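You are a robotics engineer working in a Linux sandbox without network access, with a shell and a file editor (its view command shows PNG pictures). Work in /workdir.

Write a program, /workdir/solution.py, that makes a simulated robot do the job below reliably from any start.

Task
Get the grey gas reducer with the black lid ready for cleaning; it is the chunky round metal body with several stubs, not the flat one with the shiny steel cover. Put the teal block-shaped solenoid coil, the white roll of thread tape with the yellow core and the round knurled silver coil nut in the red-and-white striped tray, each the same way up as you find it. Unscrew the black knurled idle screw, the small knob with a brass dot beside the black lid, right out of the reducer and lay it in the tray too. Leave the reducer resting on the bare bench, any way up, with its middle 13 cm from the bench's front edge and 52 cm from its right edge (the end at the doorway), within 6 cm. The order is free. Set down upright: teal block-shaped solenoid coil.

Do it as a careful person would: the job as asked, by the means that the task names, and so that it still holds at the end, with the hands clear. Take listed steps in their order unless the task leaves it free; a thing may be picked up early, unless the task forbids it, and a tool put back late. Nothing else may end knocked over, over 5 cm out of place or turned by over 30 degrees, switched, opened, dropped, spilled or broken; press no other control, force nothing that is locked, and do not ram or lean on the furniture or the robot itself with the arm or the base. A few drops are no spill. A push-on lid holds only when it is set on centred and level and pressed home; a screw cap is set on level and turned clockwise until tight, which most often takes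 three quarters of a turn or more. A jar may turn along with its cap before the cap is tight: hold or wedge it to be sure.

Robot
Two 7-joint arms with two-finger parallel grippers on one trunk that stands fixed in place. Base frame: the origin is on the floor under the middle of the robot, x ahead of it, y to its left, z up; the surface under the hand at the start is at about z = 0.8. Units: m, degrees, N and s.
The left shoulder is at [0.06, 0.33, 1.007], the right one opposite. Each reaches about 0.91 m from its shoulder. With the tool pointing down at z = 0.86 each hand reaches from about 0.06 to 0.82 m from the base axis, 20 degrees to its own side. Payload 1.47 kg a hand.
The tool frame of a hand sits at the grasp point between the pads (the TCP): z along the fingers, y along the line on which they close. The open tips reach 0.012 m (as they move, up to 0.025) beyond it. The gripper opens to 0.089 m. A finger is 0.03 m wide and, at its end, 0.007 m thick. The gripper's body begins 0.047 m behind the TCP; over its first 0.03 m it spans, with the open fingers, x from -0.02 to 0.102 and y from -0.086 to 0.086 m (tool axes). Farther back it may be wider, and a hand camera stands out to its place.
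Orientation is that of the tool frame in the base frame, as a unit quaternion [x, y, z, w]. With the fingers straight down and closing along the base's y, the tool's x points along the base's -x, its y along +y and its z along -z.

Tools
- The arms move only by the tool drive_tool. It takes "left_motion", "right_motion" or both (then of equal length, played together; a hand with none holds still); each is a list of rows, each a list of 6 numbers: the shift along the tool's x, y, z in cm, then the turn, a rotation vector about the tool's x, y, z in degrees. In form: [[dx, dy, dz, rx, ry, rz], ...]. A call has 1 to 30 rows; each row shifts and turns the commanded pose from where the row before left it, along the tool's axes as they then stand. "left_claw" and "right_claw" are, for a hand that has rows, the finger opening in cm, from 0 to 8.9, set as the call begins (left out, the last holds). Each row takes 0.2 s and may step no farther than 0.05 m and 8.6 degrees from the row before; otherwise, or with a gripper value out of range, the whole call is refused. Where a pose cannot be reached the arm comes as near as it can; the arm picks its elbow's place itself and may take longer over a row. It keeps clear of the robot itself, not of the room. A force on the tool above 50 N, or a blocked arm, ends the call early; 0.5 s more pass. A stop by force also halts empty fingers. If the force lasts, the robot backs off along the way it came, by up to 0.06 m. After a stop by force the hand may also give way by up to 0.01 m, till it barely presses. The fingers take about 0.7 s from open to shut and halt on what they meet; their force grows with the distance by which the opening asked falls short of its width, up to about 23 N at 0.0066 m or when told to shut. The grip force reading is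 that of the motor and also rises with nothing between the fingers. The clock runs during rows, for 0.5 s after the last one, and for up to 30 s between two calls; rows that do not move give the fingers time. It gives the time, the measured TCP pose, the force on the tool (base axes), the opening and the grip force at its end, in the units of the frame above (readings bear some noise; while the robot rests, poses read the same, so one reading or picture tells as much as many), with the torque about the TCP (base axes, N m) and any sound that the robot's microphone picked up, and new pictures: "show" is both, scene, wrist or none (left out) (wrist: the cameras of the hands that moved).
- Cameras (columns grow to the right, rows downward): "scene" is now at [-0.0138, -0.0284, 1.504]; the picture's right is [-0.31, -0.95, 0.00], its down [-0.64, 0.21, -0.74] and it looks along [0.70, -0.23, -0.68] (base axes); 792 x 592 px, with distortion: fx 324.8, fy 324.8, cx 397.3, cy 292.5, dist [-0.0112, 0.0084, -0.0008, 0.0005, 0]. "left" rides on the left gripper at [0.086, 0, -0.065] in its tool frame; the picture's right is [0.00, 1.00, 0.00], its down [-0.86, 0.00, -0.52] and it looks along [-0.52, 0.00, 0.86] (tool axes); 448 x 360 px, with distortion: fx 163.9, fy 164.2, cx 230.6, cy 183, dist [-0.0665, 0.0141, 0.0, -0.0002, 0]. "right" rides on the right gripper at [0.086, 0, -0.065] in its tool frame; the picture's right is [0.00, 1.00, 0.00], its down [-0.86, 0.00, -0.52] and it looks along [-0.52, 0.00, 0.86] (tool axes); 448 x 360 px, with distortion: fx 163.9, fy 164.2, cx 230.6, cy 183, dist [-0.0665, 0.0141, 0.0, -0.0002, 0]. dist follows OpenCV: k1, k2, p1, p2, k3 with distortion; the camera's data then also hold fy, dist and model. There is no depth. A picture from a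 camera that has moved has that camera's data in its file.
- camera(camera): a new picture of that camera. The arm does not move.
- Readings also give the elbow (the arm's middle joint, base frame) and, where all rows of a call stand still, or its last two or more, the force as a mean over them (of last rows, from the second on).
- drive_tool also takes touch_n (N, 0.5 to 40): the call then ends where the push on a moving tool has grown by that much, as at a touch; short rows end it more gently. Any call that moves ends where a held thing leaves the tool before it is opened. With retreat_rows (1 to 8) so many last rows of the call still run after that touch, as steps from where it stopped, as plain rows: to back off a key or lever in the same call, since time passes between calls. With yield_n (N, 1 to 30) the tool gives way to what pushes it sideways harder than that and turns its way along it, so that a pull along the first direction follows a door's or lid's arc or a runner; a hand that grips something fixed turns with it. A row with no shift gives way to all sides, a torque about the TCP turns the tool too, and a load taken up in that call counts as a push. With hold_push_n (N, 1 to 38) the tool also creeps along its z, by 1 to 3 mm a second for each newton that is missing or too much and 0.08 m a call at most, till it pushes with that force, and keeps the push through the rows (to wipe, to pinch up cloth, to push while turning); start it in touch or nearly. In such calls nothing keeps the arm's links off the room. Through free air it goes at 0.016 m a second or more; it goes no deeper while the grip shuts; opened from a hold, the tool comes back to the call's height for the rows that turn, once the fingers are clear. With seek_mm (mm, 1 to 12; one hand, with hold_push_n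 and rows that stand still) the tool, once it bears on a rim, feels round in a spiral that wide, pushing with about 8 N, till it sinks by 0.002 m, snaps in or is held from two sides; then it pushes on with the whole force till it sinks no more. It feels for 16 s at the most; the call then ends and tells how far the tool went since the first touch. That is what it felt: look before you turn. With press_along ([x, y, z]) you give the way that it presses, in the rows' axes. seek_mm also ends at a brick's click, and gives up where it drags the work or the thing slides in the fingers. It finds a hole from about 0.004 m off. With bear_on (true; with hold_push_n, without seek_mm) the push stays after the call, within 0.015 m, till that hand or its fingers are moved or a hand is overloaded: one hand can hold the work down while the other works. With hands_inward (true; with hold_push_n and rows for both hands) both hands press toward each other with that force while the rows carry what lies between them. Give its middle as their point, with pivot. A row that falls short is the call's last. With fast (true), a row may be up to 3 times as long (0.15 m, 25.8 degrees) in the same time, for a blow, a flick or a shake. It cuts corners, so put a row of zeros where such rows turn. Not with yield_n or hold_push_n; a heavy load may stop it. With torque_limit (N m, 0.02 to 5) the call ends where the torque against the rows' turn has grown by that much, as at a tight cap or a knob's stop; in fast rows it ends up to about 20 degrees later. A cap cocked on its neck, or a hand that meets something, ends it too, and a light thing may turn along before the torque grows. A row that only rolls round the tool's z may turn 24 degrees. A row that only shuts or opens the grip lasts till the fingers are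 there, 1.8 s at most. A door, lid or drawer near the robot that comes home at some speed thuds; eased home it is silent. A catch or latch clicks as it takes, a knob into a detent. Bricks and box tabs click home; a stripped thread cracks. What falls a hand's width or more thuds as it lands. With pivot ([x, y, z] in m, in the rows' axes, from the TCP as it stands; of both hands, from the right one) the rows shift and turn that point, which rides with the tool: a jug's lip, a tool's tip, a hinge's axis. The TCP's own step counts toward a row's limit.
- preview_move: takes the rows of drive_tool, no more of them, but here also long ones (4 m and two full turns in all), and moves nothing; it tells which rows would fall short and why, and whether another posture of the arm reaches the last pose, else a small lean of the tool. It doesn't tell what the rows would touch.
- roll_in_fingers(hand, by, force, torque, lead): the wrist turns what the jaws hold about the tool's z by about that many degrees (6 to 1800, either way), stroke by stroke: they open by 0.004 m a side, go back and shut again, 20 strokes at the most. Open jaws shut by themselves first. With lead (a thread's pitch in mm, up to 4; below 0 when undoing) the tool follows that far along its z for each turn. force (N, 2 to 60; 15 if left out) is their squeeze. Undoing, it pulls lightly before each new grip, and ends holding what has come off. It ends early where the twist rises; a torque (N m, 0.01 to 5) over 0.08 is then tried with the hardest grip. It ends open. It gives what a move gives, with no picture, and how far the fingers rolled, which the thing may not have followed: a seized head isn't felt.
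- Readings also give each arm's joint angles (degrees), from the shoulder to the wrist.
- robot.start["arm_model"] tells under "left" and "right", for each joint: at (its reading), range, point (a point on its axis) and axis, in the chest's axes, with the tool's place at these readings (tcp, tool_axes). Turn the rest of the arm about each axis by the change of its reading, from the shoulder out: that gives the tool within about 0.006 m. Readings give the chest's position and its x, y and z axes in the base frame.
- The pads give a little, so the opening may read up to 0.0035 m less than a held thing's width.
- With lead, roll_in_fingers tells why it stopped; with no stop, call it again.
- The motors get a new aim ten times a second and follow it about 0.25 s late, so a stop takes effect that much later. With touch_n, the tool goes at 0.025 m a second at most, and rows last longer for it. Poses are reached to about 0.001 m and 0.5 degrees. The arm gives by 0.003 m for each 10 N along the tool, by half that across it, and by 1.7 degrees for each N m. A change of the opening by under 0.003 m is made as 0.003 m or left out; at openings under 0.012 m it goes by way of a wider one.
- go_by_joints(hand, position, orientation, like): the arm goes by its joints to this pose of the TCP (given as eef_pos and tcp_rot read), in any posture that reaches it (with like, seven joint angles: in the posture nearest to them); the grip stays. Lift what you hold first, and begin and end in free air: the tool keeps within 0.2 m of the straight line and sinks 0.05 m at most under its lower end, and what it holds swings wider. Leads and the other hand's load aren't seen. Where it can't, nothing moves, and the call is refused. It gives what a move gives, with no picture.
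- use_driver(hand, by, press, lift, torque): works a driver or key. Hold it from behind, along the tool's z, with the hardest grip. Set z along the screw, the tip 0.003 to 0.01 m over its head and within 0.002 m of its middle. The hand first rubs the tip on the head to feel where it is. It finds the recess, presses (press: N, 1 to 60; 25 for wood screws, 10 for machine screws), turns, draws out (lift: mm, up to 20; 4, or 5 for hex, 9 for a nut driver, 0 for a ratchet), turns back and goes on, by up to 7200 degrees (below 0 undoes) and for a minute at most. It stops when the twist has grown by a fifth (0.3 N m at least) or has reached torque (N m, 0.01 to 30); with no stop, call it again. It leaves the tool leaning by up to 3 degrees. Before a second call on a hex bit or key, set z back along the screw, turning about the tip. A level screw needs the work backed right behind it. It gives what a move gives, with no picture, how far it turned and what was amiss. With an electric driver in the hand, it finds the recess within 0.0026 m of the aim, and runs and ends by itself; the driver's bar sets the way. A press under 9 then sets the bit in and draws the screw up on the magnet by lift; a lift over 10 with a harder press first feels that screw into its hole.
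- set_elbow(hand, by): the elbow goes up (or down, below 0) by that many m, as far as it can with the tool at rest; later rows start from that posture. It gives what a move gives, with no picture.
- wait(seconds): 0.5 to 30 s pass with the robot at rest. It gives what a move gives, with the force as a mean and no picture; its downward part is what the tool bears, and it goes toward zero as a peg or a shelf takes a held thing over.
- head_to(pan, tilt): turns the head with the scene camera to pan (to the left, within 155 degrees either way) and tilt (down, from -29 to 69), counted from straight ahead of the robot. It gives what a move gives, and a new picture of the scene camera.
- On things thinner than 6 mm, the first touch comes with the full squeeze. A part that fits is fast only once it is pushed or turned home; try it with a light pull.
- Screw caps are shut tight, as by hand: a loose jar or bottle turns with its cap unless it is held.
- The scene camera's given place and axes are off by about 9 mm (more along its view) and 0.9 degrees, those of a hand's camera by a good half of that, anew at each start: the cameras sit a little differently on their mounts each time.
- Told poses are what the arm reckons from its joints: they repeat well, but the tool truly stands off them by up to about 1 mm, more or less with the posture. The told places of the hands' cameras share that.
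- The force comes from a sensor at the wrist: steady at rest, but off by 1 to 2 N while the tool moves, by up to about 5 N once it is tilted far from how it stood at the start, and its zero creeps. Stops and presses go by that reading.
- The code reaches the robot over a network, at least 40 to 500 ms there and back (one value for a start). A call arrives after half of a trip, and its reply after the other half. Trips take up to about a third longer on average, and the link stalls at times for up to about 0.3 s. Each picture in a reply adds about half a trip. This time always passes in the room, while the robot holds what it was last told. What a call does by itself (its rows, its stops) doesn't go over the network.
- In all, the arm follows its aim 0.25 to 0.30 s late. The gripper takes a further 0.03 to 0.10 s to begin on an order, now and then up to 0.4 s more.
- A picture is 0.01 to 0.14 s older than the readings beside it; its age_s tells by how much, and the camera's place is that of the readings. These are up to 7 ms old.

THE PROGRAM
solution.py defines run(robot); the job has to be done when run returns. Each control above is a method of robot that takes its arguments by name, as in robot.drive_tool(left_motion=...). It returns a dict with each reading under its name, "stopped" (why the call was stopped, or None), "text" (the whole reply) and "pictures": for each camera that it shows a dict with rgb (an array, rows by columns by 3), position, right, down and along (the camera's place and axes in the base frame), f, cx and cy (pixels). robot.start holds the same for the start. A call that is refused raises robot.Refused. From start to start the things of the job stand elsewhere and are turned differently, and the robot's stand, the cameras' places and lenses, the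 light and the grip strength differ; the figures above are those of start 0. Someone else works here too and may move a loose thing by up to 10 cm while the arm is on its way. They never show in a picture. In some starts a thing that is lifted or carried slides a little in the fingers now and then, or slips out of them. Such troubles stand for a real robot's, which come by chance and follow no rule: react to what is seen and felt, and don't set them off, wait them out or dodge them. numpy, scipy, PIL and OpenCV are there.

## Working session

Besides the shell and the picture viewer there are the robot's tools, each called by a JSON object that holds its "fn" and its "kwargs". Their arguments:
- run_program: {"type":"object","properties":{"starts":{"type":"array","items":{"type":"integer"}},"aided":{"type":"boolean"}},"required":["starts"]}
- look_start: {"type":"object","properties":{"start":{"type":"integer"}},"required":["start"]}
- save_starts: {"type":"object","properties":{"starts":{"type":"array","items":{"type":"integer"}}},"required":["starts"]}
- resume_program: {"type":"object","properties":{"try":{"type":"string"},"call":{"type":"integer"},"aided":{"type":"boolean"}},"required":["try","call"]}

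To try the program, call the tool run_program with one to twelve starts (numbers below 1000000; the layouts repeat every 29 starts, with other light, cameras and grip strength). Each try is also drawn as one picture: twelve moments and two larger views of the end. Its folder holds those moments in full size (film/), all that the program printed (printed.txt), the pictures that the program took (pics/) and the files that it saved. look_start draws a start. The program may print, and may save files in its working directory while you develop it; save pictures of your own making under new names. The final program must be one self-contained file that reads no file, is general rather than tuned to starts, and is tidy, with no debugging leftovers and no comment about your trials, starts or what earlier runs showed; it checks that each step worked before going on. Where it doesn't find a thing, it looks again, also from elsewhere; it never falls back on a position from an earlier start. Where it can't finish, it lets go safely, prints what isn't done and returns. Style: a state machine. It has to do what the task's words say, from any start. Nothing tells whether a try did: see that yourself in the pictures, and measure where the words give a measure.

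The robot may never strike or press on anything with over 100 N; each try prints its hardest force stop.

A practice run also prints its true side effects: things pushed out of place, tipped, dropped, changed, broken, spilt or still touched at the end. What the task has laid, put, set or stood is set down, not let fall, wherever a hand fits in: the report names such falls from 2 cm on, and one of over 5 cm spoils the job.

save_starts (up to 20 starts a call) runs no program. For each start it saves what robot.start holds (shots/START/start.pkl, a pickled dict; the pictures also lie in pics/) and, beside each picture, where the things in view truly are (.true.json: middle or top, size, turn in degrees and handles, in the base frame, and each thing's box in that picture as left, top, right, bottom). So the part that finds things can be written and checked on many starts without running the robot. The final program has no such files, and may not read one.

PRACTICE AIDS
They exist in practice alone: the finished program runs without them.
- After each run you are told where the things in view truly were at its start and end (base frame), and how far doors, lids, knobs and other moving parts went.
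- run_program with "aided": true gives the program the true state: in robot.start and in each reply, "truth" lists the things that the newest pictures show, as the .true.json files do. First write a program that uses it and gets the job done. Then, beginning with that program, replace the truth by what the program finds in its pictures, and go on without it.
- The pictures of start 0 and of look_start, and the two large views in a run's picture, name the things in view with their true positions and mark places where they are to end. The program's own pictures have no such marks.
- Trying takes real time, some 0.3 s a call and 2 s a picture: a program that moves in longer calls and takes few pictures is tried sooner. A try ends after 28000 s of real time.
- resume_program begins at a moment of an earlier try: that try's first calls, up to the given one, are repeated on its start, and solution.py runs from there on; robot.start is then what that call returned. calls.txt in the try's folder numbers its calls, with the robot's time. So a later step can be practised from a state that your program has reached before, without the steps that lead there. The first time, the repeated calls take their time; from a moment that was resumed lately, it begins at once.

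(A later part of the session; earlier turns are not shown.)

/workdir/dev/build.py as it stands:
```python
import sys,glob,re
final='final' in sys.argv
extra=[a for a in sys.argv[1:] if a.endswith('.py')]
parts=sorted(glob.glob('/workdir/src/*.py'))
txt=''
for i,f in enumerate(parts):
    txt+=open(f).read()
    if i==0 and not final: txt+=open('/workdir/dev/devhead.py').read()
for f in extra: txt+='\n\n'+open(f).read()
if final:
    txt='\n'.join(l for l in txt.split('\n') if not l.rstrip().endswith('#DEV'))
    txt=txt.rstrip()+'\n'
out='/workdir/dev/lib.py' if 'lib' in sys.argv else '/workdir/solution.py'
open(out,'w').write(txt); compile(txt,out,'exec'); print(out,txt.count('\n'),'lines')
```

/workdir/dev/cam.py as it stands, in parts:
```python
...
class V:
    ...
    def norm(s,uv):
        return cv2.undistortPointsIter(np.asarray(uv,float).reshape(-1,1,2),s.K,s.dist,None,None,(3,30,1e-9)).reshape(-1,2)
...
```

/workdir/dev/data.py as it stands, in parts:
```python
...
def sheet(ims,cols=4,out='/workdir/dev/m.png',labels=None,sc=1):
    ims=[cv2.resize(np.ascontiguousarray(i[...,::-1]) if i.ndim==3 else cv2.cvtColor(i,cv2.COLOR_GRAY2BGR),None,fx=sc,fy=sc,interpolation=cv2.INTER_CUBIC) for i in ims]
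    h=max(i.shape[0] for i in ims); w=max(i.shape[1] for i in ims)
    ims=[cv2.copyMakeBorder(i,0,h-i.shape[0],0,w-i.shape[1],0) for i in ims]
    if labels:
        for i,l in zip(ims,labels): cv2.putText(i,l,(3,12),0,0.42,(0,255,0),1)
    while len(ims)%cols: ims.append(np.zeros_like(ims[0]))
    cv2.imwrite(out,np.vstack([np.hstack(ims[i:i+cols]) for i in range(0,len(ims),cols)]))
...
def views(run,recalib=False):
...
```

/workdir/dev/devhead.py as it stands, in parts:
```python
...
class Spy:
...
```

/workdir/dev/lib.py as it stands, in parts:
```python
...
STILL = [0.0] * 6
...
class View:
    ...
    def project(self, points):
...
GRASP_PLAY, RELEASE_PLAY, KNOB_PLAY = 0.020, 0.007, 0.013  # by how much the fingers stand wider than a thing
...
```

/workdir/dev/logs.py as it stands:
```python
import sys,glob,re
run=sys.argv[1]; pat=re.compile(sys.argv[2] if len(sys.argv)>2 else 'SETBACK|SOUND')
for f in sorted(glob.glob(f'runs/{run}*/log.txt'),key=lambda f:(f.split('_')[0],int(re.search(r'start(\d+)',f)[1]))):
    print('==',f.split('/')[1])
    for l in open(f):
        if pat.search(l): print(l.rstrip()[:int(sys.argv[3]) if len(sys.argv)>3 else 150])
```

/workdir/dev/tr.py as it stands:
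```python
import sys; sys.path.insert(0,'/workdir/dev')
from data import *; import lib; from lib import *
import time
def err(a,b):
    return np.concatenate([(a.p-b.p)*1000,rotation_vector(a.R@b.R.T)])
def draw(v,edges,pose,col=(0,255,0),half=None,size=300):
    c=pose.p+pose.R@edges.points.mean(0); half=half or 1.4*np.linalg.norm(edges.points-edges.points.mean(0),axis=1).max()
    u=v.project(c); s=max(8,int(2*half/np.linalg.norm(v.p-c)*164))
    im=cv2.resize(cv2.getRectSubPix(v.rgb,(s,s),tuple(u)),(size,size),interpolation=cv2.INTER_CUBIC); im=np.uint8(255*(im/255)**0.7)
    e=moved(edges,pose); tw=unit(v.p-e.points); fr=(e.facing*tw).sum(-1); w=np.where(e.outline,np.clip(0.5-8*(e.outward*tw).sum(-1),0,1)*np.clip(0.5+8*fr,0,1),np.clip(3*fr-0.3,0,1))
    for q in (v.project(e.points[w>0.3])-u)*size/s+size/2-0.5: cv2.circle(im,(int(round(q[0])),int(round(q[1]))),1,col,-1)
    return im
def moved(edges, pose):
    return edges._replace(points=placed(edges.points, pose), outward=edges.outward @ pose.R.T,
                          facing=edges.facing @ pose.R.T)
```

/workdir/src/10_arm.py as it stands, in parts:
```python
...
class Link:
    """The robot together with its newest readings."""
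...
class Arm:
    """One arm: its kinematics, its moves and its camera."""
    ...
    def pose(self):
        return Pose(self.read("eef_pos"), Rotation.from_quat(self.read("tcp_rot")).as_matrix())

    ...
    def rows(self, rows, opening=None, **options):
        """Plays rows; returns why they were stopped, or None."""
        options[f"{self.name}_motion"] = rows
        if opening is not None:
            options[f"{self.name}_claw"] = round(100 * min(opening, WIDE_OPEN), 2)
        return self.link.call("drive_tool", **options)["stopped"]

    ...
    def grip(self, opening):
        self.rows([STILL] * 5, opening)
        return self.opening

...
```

```bash
cd /workdir; python3 dev/logs.py 018 'stroke|pull|SETBACK|shows|missed|screw .*views|~ screw|unwind|POSTP|down' 135 | grep -v 'stroke \(8\|24\|40\|56\) '
```

```text
== 018_start0
  57.3    shows [0.68]
  60.3    down True [0.5 0.2 4.3] [0.4 0.1 0.5] 0.0555
  86.0    shows [0.48]
  88.9    down True [-0.3  0.6  4. ] [0.3 0.1 0.6] 0.036
 107.1    shows [0.5]
 110.1    down True [0.4 0.2 2.7] [0.4 0.  0.3] 0.0192
 130.8    shows [0.59]
 135.5    stroke 0 0.0189 [-0.2 -0.3 -0. ] 59.5 err [-0.1  2.1 -0.3] yaw 0.6 tilt 61/60 [0.658, 0.069, 0.913]
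 214.8    stroke 16 0.0189 [ 0.5 -0.4  0.6] 59.9 err [-0.1  1.1 -0.3] yaw 1.6 tilt 61/60 [0.657, 0.068, 0.915]
 293.7    stroke 32 0.0189 [ 0.6 -0.1  0.6] 60.0 err [ 0.9  1.1 -0.3] yaw 1.6 tilt 61/60 [0.656, 0.066, 0.916]
 372.6    stroke 48 0.0189 [ 0.4 -0.4  0.2] 60.2 err [ 0.9  1.1 -0.3] yaw 0.6 tilt 61/60 [0.655, 0.063, 0.917]
 429.4    pull 60 0.15 [-0.   0.8  2.4] 0.0189 60
 436.7    pull 61 0.15 [0.5 1.2 2.3] 0.018 60
 443.9    pull 62 0.15 [0.2 1.9 4. ] 0.0189 60
 451.7    pull 63 0.15 [-0.2  1.1  1.7] 0.0189 60
 458.9    pull 64 0.15 [1.  1.6 2.1] 0.018 60
 464.5    stroke 64 0.0183 [ 0.5 -1.1  1.2] 59.9 err [ 1.9  1.1 -0.3] yaw 0.6 tilt 61/61 [0.654, 0.061, 0.918]
 466.1    pull 65 0.15 [1.5 0.3 1.5] 0.0183 60
 473.5    pull 66 0.15 [-0.9 -0.1  0.5] 0.0183 61
 481.3    pull 67 0.15 [-1.6 -0.6 -0.3] 0.0189 60
 487.1    ~ screw [0.654, 0.059, 0.917] -172.0 61 -> [0.66, 0.056, 0.92] -170.0 60
 488.7    pull 68 0.15 [ 0.1  0.1 -0.5] 0.0183 60
 490.3    pull 68 0.3 [-0.4  0.3  0.7] 0.0183 61
 491.9    pull 68 0.5 [0.  0.5 0.4] 0.0183 61
 493.9    ~ screw [0.66, 0.053, 0.923] -170.0 60 -> [0.654, 0.028, 0.938] -170.0 60
 499.0    ~ screw [0.654, 0.028, 0.938] -170.0 60 -> [0.431, -0.017, 0.849] -146.0 43
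 499.0    shows [0.55]
 502.0    ~ screw [0.431, -0.017, 0.848] -146.0 43 -> [0.43, -0.016, 0.818] -146.0 43
 502.0    down True [-0.1 -0.5  1.4] [-0.2  0.   0.6] 0.0183
 503.8    ~ screw [0.43, -0.016, 0.818] -146.0 43 -> [0.439, -0.014, 0.813] -90.0 90
 505.4    saw screw 1 views 0.71/38 err [ 0.8  1.  -1.7] yaw 0.0 tilt 0/90 rival 0.44/21 at [ 0.445 -0.025  0.811]
 537.3    down True [-0.2  0.  -0.6] [ 0.6  1.2 -8.1] 0.0747
 546.5    unwind [-53.  10. 112. 126. -10.  33. -92.]
 576.1    unwind [-105.   11.  136.  134.   -0.   50.  114.]
 592.3    saw screw 4 views 0.62/121 err [0.  0.8 1.9] yaw 0.0 tilt 0/90 rival 0.39/77 at [ 0.443 -0.026  0.815]
== 018_start1
  62.7    shows [0.66]
  66.4    down True [0.1 0.4 1.1] [-0.4 -0.4  0.6] 0.056
  94.1    shows [0.47]
  97.7    down True [-0.   0.7  2.2] [ 0.8 -0.2  0.6] 0.036
 121.2    shows [0.54]
 125.0    down True [-0.2  0.1 -0.2] [ 0.1 -0.1  0.7] 0.022
 143.3    shows [0.71]
 149.6    stroke 0 0.0189 [-0.1  0.   0.7] 59.9 err [-1.5  1.2 -0.1] yaw 0.5 tilt 61/61 [0.708, 0.069, 0.913]
 245.1    stroke 16 0.0189 [ 0.5 -0.1  0.4] 59.9 err [-0.5  0.2 -0.1] yaw 1.5 tilt 61/61 [0.706, 0.068, 0.914]
 335.1    stroke 32 0.0189 [ 0.8 -0.2  0.6] 59.9 err [ 0.5  0.2 -0.1] yaw 1.5 tilt 61/61 [0.704, 0.067, 0.915]
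 427.3    stroke 48 0.0189 [ 1.2 -0.7  0.8] 59.7 err [1.5 0.2 0.9] yaw 2.5 tilt 61/61 [0.702, 0.065, 0.916]
 491.0    pull 60 0.15 [1.8 1.1 1. ] 0.0185 61
 499.4    pull 61 0.15 [2.1 0.9 1.5] 0.0189 61
 507.8    pull 62 0.15 [1.  1.3 2.5] 0.0185 61
 516.1    pull 63 0.15 [1.8 1.4 1.2] 0.0185 61
 524.7    pull 64 0.15 [1.7 0.9 1.4] 0.0189 61
 531.4    stroke 64 0.0185 [ 1.3 -0.7  0.7] 59.9 err [ 1.5  0.2 -0.1] yaw 1.5 tilt 61/61 [0.702, 0.062, 0.918]
 533.2    pull 65 0.15 [1.1 1.1 1.8] 0.0185 61
 541.6    pull 66 0.15 [ 0.7 -0.2 -0.3] 0.0185 61
 543.5    pull 66 0.3 [-0.3 -0.2  0.1] 0.0185 61
 545.3    pull 66 0.5 [-0.3 -0.4  0.1] 0.0185 61
 547.3    ~ screw [0.702, 0.057, 0.92] -171.0 62 -> [0.697, 0.032, 0.934] -171.0 62
 552.6    ~ screw [0.697, 0.032, 0.934] -171.0 62 -> [0.471, -0.019, 0.851] -144.0 39
 552.6    shows [0.52]
 556.5    ~ screw [0.471, -0.02, 0.85] -144.0 39 -> [0.471, -0.02, 0.819] -144.0 39
 556.5    down True [-0.2  0.5  0.2] [-0.1 -0.3  1.5] 0.0185
 558.5    ~ screw [0.471, -0.02, 0.819] -144.0 39 -> [0.481, -0.017, 0.813] -87.0 90
 560.4    saw screw 1 views 0.74/39 err [-0.   0.3 -1.7] yaw 0.0 tilt 0/90 rival 0.45/21 at [ 0.484 -0.032  0.811]
 598.5    down True [ 0.2 -0.4  0.3] [ 0.2 -0.9 -9.1] 0.0747
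 638.7    saw screw 4 views 0.64/127 err [-1.   0.   0.3] yaw 0.0 tilt 0/90 rival 0.39/76 at [ 0.485 -0.03   0.813]
== 018_start2
  63.7    shows [0.71]
  67.4    down True [0.2 0.5 2.1] [0.1 0.  0.6] 0.0551
  94.1    shows [0.48]
  97.8    down True [-0.2  0.4  1.9] [ 0.2  0.3 -0.2] 0.0361
 119.0    shows [0.6]
 122.8    down True [-0.1 -0.  -0.2] [-0.2 -0.5  0.7] 0.0194
 146.8    shows [0.52]
 152.3    stroke 0 0.0186 [-0.2  0.1 -0.2] 59.9 err [-1.1  0.7 -1.8] yaw 0.3 tilt 61/61 [0.658, 0.019, 0.913]
 242.2    stroke 16 0.0186 [ 0.3 -0.   0. ] 59.8 err [-0.1 -0.3 -1.8] yaw 1.3 tilt 61/61 [0.656, 0.018, 0.914]
 332.0    stroke 32 0.0186 [ 0.8  0.2 -0.6] 60.2 err [-0.1 -0.3 -1.8] yaw 1.3 tilt 61/61 [0.655, 0.016, 0.915]
 420.9    stroke 48 0.0186 [0.9 0.3 0.1] 60.0 err [ 0.9 -0.3 -1.8] yaw 0.3 tilt 61/60 [0.655, 0.013, 0.917]
 484.2    pull 60 0.15 [1.3 0.9 2.1] 0.0186 61
 492.6    pull 61 0.15 [0.1 1.9 2.7] 0.0186 61
 501.2    pull 62 0.15 [0.7 1.1 1.6] 0.0179 60
 509.8    pull 63 0.15 [-0.4  0.9  1.6] 0.0182 60
 518.5    pull 64 0.15 [0.7 1.8 2. ] 0.0186 60
 525.4    stroke 64 0.0182 [ 0.8 -0.1 -0.4] 59.8 err [ 0.9  0.7 -1.8] yaw -0.7 tilt 61/60 [0.654, 0.009, 0.919]
 527.2    pull 65 0.15 [0.7 0.9 2. ] 0.0182 60
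 535.7    pull 66 0.15 [-0.1 -0.2  0. ] 0.0182 60
 537.5    pull 66 0.3 [-0.8 -0.1  0.7] 0.0182 61
 540.6    ~ screw [0.655, 0.008, 0.919] -169.0 60 -> [0.654, 0.005, 0.912] -165.0 61
 542.0    ~ screw [0.654, 0.005, 0.912] -165.0 61 -> [0.652, -0.068, 0.814] -10.0 79
 544.2 SETBACK the fingers did not close on the knob
 566.8    stroke 0 0.0095 [0.6 0.2 0.1] 60.3 err [-1.4  0.6 -1.4] yaw 0.0 tilt 60/61 [0.651, -0.067, 0.814]
 566.8 SETBACK the fingers did not close on the knob
 595.5    saw screw 4 views 0.57/112 err [-2.3 -1.5  0.4] yaw 0.0 tilt 0/90 rival 0.50/67 at [ 0.457 -0.124  0.815]
 603.1    saw screw 1 views 0.69/36 err [-0.4  0.8  0.4] yaw 0.0 tilt 0/90
 605.0    saw screw 1 views 0.71/38 err [-0.8 -0.3  0.4] yaw 0.0 tilt 0/90 rival 0.41/20 at [ 0.664 -0.07   0.814]
 618.4    ~ screw [0.651, -0.067, 0.814] -20.0 90 -> [0.521, -0.071, 0.845] 38.0 104
 622.4    ~ screw [0.521, -0.071, 0.845] 38.0 104 -> [0.43, -0.065, 0.842] 91.0 90
 622.4    shows [0.54]
 626.0    ~ screw [0.431, -0.066, 0.842] 91.0 90 -> [0.431, -0.065, 0.813] 90.0 90
 626.0    down True [ 0.1 -0.1  2.2] [ 1.5 -0.5  1.3] 0.0186
 629.9    saw screw 1 views 0.70/37 err [ 0.5  0.3 -1.7] yaw 0.0 tilt 0/90
 667.2    down True [-0.6  1.  -0.6] [ 0.2 -2.2 -9.8] 0.0749
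 677.6    unwind [-76.  19. 133. 136. -18.  33. -89.]
 710.2    unwind [-126.   16.  150.  140.   -1.   50.  114.]
 729.2    saw screw 4 views 0.63/124 err [0.9 0.5 1. ] yaw 0.0 tilt 0/90
== 018_start3
  60.6    shows [0.68]
  63.6    down True [-0.4  0.2  2.9] [-0.3 -0.3  1.2] 0.0532
  87.7    shows [0.45]
  90.7    down True [ 0.2 -0.   2.7] [0.2 0.1 0.4] 0.036
 109.2    shows [0.48]
 112.4    down True [ 0.3 -0.   1.2] [-0.1 -0.3  0.4] 0.0192
 135.6    shows [0.6]
 141.6    stroke 0 0.0189 [-1.6  0.6 -0.8] 60.2 err [-1.1 -0.4 -0.7] yaw 0.5 tilt 60/61 [0.708, 0.019, 0.913]
 222.7    stroke 16 0.0189 [-0.6 -0.9 -0.2] 60.4 err [-0.1 -1.4 -0.7] yaw 1.5 tilt 60/61 [0.705, 0.018, 0.913]
 302.8    stroke 32 0.0189 [-0.5  0.1  0. ] 60.7 err [-0.1 -1.4 -0.7] yaw 1.5 tilt 60/61 [0.705, 0.016, 0.915]
 382.8    stroke 48 0.0189 [-0.4  0.2 -0.4] 60.6 err [ 0.9 -1.4 -0.7] yaw 1.5 tilt 60/61 [0.704, 0.014, 0.917]
 439.3    pull 60 0.15 [1.  1.1 1.5] 0.018 61
 446.6    pull 61 0.15 [0.1 1.3 2.4] 0.0189 61
 454.1    pull 62 0.15 [1.3 1.2 1.6] 0.0189 61
 461.4    pull 63 0.15 [-0.3  1.1  2. ] 0.018 61
 469.2    pull 64 0.15 [1.1 1.2 1.3] 0.0189 61
 474.9    stroke 64 0.0189 [-0.4  0.3 -0.2] 60.4 err [ 0.9 -1.4 -0.7] yaw 0.5 tilt 60/60 [0.704, 0.011, 0.918]
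 476.6    pull 65 0.15 [-0.2  0.9  2. ] 0.0189 61
 483.9    pull 66 0.15 [ 1.1  0.1 -0.3] 0.018 61
 491.3    pull 67 0.15 [0.1 0.  0.3] 0.018 61
 492.9    pull 67 0.3 [-0.   0.1  0.4] 0.018 61
 494.5    pull 67 0.5 [-0.   0.1  0.2] 0.018 61
 496.5    ~ screw [0.703, 0.006, 0.921] -51.0 60 -> [0.698, -0.019, 0.936] -51.0 60
 503.4    ~ screw [0.698, -0.019, 0.936] -51.0 60 -> [0.624, -0.039, 0.879] -169.0 33
 508.7    ~ screw [0.624, -0.039, 0.879] -169.0 33 -> [0.533, -0.064, 0.809] 92.0 90
 508.7 SETBACK stopped in row 24 (right hand): the held thing left the tool; the commanded pose is now the measured one
 527.1    saw screw 4 views 0.54/105 BAD err [ 1.6  5.8 -0.1] yaw 0.0 tilt 0/90 rival 0.48/94 at [ 0.531 -0.079  0.811]
 527.1    POSTPONE screw
 557.2    down True [0.2 1.3 0.1] [-0.4  1.8 -8.4] 0.0748
 562.3    POSTPONE screw
 562.3    POSTPONE screw
 562.3    POSTPONE screw
 562.3    POSTPONE screw
 562.3    POSTPONE screw
 562.3    POSTPONE screw
 566.7    unwind [ -66.   14.  118.  129.  -11.   33. -100.]
 599.8    unwind [-96. -22. 112. 110.  26.  70.  17.]
```

```bash
cd /workdir; for s in 0 1 2 3; do t=$(grep 'pull 62' runs/018_start$s/log.txt | awk '{print $1}'); grep -A3 " $t s" runs/018_start$s/calls.txt | tr '\n' ';'; echo; done
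cat > dev/e20.py <<'E'
def run(robot):
    robot = Spy(robot, quiet=True)
    link = Link(robot); arm = Arm(link, 'right'); width = 0.0186
    arm.grip(width + KNOB_PLAY)
    for n in range(63, 67):
        rest = arm.force
        arm.rows([[0, 0, 0, 0, 0, 20]] * 3)
        arm.rows([STILL] * 2 + [[0, 0, 0, 0, 0, -20]] * 3, width - 0.009)
        out = []
        for k in range(5):
            arm.rows([[0, 0, -0.2, 0, 0, 0]] + [STILL] * 4)
            out.append(str(((arm.force - rest) @ arm.pose.R).round(1)))
        print(n, *out, arm.opening)
        if n < 66:
            arm.rows([[0, 0, 0.25, 0, 0, 0]] * 4)
            arm.grip(width + KNOB_PLAY)
E
python3 dev/build.py dev/e20.py
```

```text
258 443.9 s drive_tool;259 444.7 s drive_tool;260 446.7 s drive_tool;261 448.1 s drive_tool;
257 507.8 s drive_tool;258 508.8 s drive_tool;259 510.8 s drive_tool;260 512.2 s drive_tool;
258 501.2 s drive_tool;259 502.3 s drive_tool;260 504.3 s drive_tool;261 505.7 s drive_tool;
258 454.1 s drive_tool;259 454.9 s drive_tool;260 456.7 s drive_tool;261 458.0 s drive_tool;
/workdir/solution.py 1619 lines
```

{"fn": "resume_program", "kwargs": {"try": "018_start0", "call": 259, "aided": true}}

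```text
start 0: the program ran to its end; ended at 507 s after 35 calls; force stops 0; side effects: reducer is still touched; idle screw is still touched; picture: runs/019_start0/film.png
truly, at the start (base frame, m): teal solenoid coil middle [0.595, -0.002, 0.825], turned -125.0 degrees; striped card tray top [0.41, -0.07, 0.802], turned -90.0 degrees; thread tape spool middle [0.575, 0.105, 0.813], turned -152.0 degrees; knurled coil nut middle [0.655, -0.06, 0.811], turned -90.0 degrees; black-lidded gas reducer middle [0.733, 0.082, 0.857], turned 168.0 degrees; bench front strip top [0.41, 0.28, 0.8], turned -90.0 degrees; striped card tray middle [0.41, -0.07, 0.81], turned -90.0 degrees; black knurled idle screw middle [0.657, 0.069, 0.912], turned 168.0 degrees; hex key middle [0.575, -0.131, 0.807], turned -88.0 degrees
truly, at the end (base frame, m): teal solenoid coil middle [0.414, -0.118, 0.824], turned -180.0 degrees; striped card tray top [0.41, -0.07, 0.802], turned -90.0 degrees; thread tape spool middle [0.414, -0.067, 0.812], turned -150.0 degrees; knurled coil nut middle [0.4, -0.012, 0.81], turned -150.0 degrees; black-lidded gas reducer middle [0.721, 0.083, 0.858], turned 174.0 degrees; bench front strip top [0.41, 0.28, 0.8], turned -90.0 degrees; black knurled idle screw middle [0.648, 0.053, 0.92], turned 62.0 degrees; hex key middle [0.575, -0.131, 0.807], turned -88.0 degrees; green screwdriver middle [0.612, -0.216, 0.817], turned -107.0 degrees; 19 mm spanner middle [0.705, -0.188, 0.809], turned -87.0 degrees; crumpled clear wrapper middle [0.896, 0.091, 0.803], its own corners [[0.858, 0.13, 0.8], [0.88, 0.04, 0.802], [0.933, 0.054, 0.8], [0.911, 0.144, 0.8]], 99% lying open; striped card tray middle [0.41, -0.07, 0.81], turned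 -90.0 degrees; black hose elbow middle [0.885, 0.189, 0.811], turned -90.0 degrees; 10 mm spanner middle [0.988, -0.026, 0.803], turned -96.0 degrees; cotton waste wad middle [0.622, 0.758, 0.82]; blue jar lid middle [0.755, -0.312, 0.813], turned -90.0 degrees
truly, parts that move: pliers jaw turns from 0 (shut) to 32 (open) degrees: 0 at the start, 0 to 0 on the way, 0 at the end
63 [ 0.5 -0.3  2.4] [-0.4 -1.3  3.9] [-0.8 -1.8  4.8] [-1.2 -2.7  5.2] [-1.7 -3.3  5.7] 0.0189
   ~ screw [0.654, 0.053, 0.919] 30.0 60 -> [0.656, 0.057, 0.923] 30.0 60
   ~ screw [0.656, 0.057, 0.923] 30.0 60 -> [0.651, 0.056, 0.919] 32.0 60
64 [ 0.4  0.4 -0.2] [-0.2  0.3  3.4] [-0.6 -1.3  5. ] [-0.5 -1.3  5.3] [-1.8 -2.5  6.3] 0.018
   ~ screw [0.654, 0.054, 0.924] 64.0 60 -> [0.648, 0.056, 0.921] 8.0 60
65 [ 1.5  2.  -4.5] [ 0.3  1.8 -0.5] [-0.3  1.   2.3] [-0.3 -0.2  4.2] [-1.  -1.4  4.9] 0.018
   ~ screw [0.652, 0.054, 0.925] 65.0 60 -> [0.646, 0.056, 0.921] 9.0 60
66 [ 1.5 -0.4 -2.9] [ 1.  -0.4  0. ] [-0.4 -0.7  4.3] [-0.8 -1.9  5.1] [-1.6 -3.1  5.9] 0.018
```

{"fn": "resume_program", "kwargs": {"try": "018_start2", "call": 259, "aided": true}}

```text
start 2: the program ran to its end; ended at 573 s after 35 calls; force stops 0; side effects: reducer is still touched; idle screw is still touched; picture: runs/020_start2/film.png
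truly, at the start (base frame, m): teal solenoid coil middle [0.595, -0.052, 0.825], turned -125.0 degrees; striped card tray top [0.41, -0.12, 0.802], turned -90.0 degrees; thread tape spool middle [0.572, 0.027, 0.813], turned 75.0 degrees; knurled coil nut middle [0.655, -0.11, 0.811], turned -90.0 degrees; black-lidded gas reducer middle [0.733, 0.032, 0.857], turned 168.0 degrees; bench front strip top [0.41, 0.23, 0.8], turned -90.0 degrees; striped card tray middle [0.41, -0.12, 0.81], turned -90.0 degrees; hex key middle [0.575, -0.181, 0.807], turned -88.0 degrees; black knurled idle screw middle [0.657, 0.019, 0.912], turned 168.0 degrees; green screwdriver middle [0.612, -0.266, 0.817], turned -107.0 degrees
truly, at the end (base frame, m): teal solenoid coil middle [0.41, -0.165, 0.824], turned -180.0 degrees; striped card tray top [0.41, -0.12, 0.802], turned -90.0 degrees; thread tape spool middle [0.412, -0.117, 0.812], turned 85.0 degrees; knurled coil nut middle [0.397, -0.061, 0.81], turned -150.0 degrees; black-lidded gas reducer middle [0.722, 0.027, 0.858], turned 171.0 degrees; bench front strip top [0.41, 0.23, 0.8], turned -90.0 degrees; black knurled idle screw middle [0.649, 0.001, 0.922], turned 17.0 degrees; hex key middle [0.575, -0.181, 0.807], turned -88.0 degrees; green screwdriver middle [0.612, -0.266, 0.817], turned -107.0 degrees; 19 mm spanner middle [0.705, -0.238, 0.809], turned -87.0 degrees; striped card tray middle [0.41, -0.12, 0.81], turned -90.0 degrees; black hose elbow middle [0.885, 0.139, 0.811], turned -90.0 degrees; cotton waste wad middle [0.622, 0.708, 0.82]; 10 mm spanner middle [0.988, -0.076, 0.803], turned -96.0 degrees; blue jar lid middle [0.755, -0.362, 0.813], turned -90.0 degrees; orange pliers middle [1.012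, 0.085, 0.806], turned -128.0 degrees
63 [-0.   1.5  2.7] [-0.8  0.4  4.1] [-1.4  0.   4.4] [-1.6 -0.8  5.1] [-1.2 -0.5  4.7] 0.0182
   ~ screw [0.652, 0.001, 0.919] 14.0 60 -> [0.655, 0.005, 0.924] 15.0 60
   ~ screw [0.653, 0.005, 0.922] 16.0 60 -> [0.646, 0.007, 0.918] -18.0 60
   ~ screw [0.646, 0.007, 0.918] -18.0 60 -> [0.651, 0.008, 0.922] 16.0 60
64 [ 0.9  1.2 -2.5] [0.3 1.4 0.5] [0.4 0.8 3.1] [-0.5 -0.2  4.8] [-0.7 -1.   5.3] 0.0179
   ~ screw [0.652, 0.004, 0.923] 19.0 60 -> [0.646, 0.007, 0.92] -10.0 60
65 [ 2.7  2.8 -4.9] [ 1.5  2.3 -0.5] [1.1 1.5 2. ] [0.7 0.8 3.2] [ 0.  -0.3  3.6] 0.0179
   ~ screw [0.649, 0.004, 0.923] 18.0 60 -> [0.644, 0.008, 0.921] -11.0 60
   ~ reducer [0.719, 0.031, 0.858] 169.0 60 -> [0.726, 0.036, 0.859] 174.0 60
   ~ screw [0.644, 0.008, 0.921] -11.0 60 -> [0.648, 0.007, 0.916] 18.0 60
66 [-1.3 -1.9  0.3] [-2.4 -2.4  3.7] [-2.1 -2.2  3.8] [-1.7 -1.9  3.1] [-2.1 -2.1  3.2] 0.0179
```

{"fn": "resume_program", "kwargs": {"try": "018_start3", "call": 259, "aided": true}}

```text
start 3: the program ran to its end; ended at 513 s after 35 calls; force stops 0; side effects: idle screw is still touched; picture: runs/021_start3/film.png
truly, at the start (base frame, m): teal solenoid coil middle [0.645, -0.052, 0.825], turned -125.0 degrees; striped card tray top [0.46, -0.12, 0.802], turned -90.0 degrees; thread tape spool middle [0.627, 0.063, 0.813], turned 78.0 degrees; knurled coil nut middle [0.705, -0.11, 0.811], turned -90.0 degrees; black-lidded gas reducer middle [0.783, 0.032, 0.857], turned 168.0 degrees; bench front strip top [0.46, 0.23, 0.8], turned -90.0 degrees; striped card tray middle [0.46, -0.12, 0.81], turned -90.0 degrees; hex key middle [0.625, -0.181, 0.807], turned -88.0 degrees; black knurled idle screw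 middle [0.707, 0.019, 0.912], turned 168.0 degrees
truly, at the end (base frame, m): teal solenoid coil middle [0.461, -0.171, 0.824], turned 180.0 degrees; striped card tray top [0.46, -0.12, 0.802], turned -90.0 degrees; thread tape spool middle [0.461, -0.12, 0.812], turned 78.0 degrees; knurled coil nut middle [0.449, -0.066, 0.81], turned -151.0 degrees; black-lidded gas reducer middle [0.771, 0.03, 0.858], turned 172.0 degrees; bench front strip top [0.46, 0.23, 0.8], turned -90.0 degrees; black knurled idle screw middle [0.698, 0.003, 0.921], turned 64.0 degrees; hex key middle [0.625, -0.181, 0.807], turned -88.0 degrees; green screwdriver middle [0.662, -0.266, 0.817], turned -107.0 degrees; 19 mm spanner middle [0.755, -0.238, 0.809], turned -87.0 degrees; striped card tray middle [0.46, -0.12, 0.81], turned -90.0 degrees; black hose elbow middle [0.935, 0.139, 0.811], turned -90.0 degrees; 10 mm spanner middle [1.038, -0.077, 0.803], turned -96.0 degrees; blue jar lid middle [0.805, -0.362, 0.813], turned -90.0 degrees; orange pliers middle [1.062, 0.085, 0.806], turned -128.0 degrees; cotton waste wad middle [0.672, 0.708, 0.82]
truly, parts that move: pliers jaw turns from 0 (shut) to 32 (open) degrees: 0 at the start, 0 to 0 on the way, 0 at the end
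63 [0.4 1.4 2.2] [0.2 0.6 3.4] [-0.4 -0.3  4.5] [-0.8 -0.8  4.9] [-1.2 -1.3  5.6] 0.018
   ~ screw [0.705, 0.006, 0.922] 17.0 60 -> [0.698, 0.006, 0.917] 18.0 61
64 [ 0.  -0.3 -2.5] [-0.8 -0.3  2.4] [-1.5 -1.7  4.7] [-2.  -2.4  5.3] [-2.6 -3.   6. ] 0.018
65 [ 1.   1.1 -3.9] [ 0.8  2.  -0. ] [0.1 1.4 2. ] [-0.2  0.1  3.6] [-1.  -1.2  4.6] 0.0189
   ~ screw [0.703, 0.003, 0.924] 89.0 60 -> [0.696, 0.005, 0.92] 7.0 60
   ~ screw [0.696, 0.005, 0.92] 7.0 60 -> [0.701, 0.007, 0.923] 65.0 60
66 [ 1.   1.7 -4.1] [ 0.7  1.8 -0.2] [0.4 1.3 1.9] [ 0.1 -0.   4. ] [-0.2 -0.4  4.4] 0.018
```

```bash
cd /workdir/dev; cat > t25.py <<'E'
from tr import *
lib.log=lambda *a:None
ims=[]
for run,t0,t1 in (('018_start3',509,528),('018_start2',567,606)):
    recs=views(run)
    sel=[r for r in recs if t0<r['time']<t1]
    t=sel[-1]['truth']['screw']; print(t)
    c=np.array(t['centre'])
    for r in sel[:6]:
        v=r['v']; u=v.project(c); s=int(0.08/np.linalg.norm(v.p-c)*164)
        im=cv2.resize(cv2.getRectSubPix(v.rgb,(s,s),tuple(u)),(300,300),interpolation=cv2.INTER_CUBIC); ims.append(np.uint8(255*(im/255)**0.6))
    while len(ims)%6: ims.append(ims[0]*0)
sheet(ims,cols=6)
E
python3 t25.py
```

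```text
{'name': 'black knurled idle screw', 'centre': [0.533, -0.064, 0.809], 'size': [0.019, 0.018, 0.032], 'yaw': 92.0, 'tilt': 90, 'foot_top_z': [0.796, 0.822]}
{'name': 'black knurled idle screw', 'centre': [0.651, -0.067, 0.814], 'size': [0.019, 0.018, 0.032], 'yaw': -20.0, 'tilt': 90, 'foot_top_z': [0.801, 0.827]}
```

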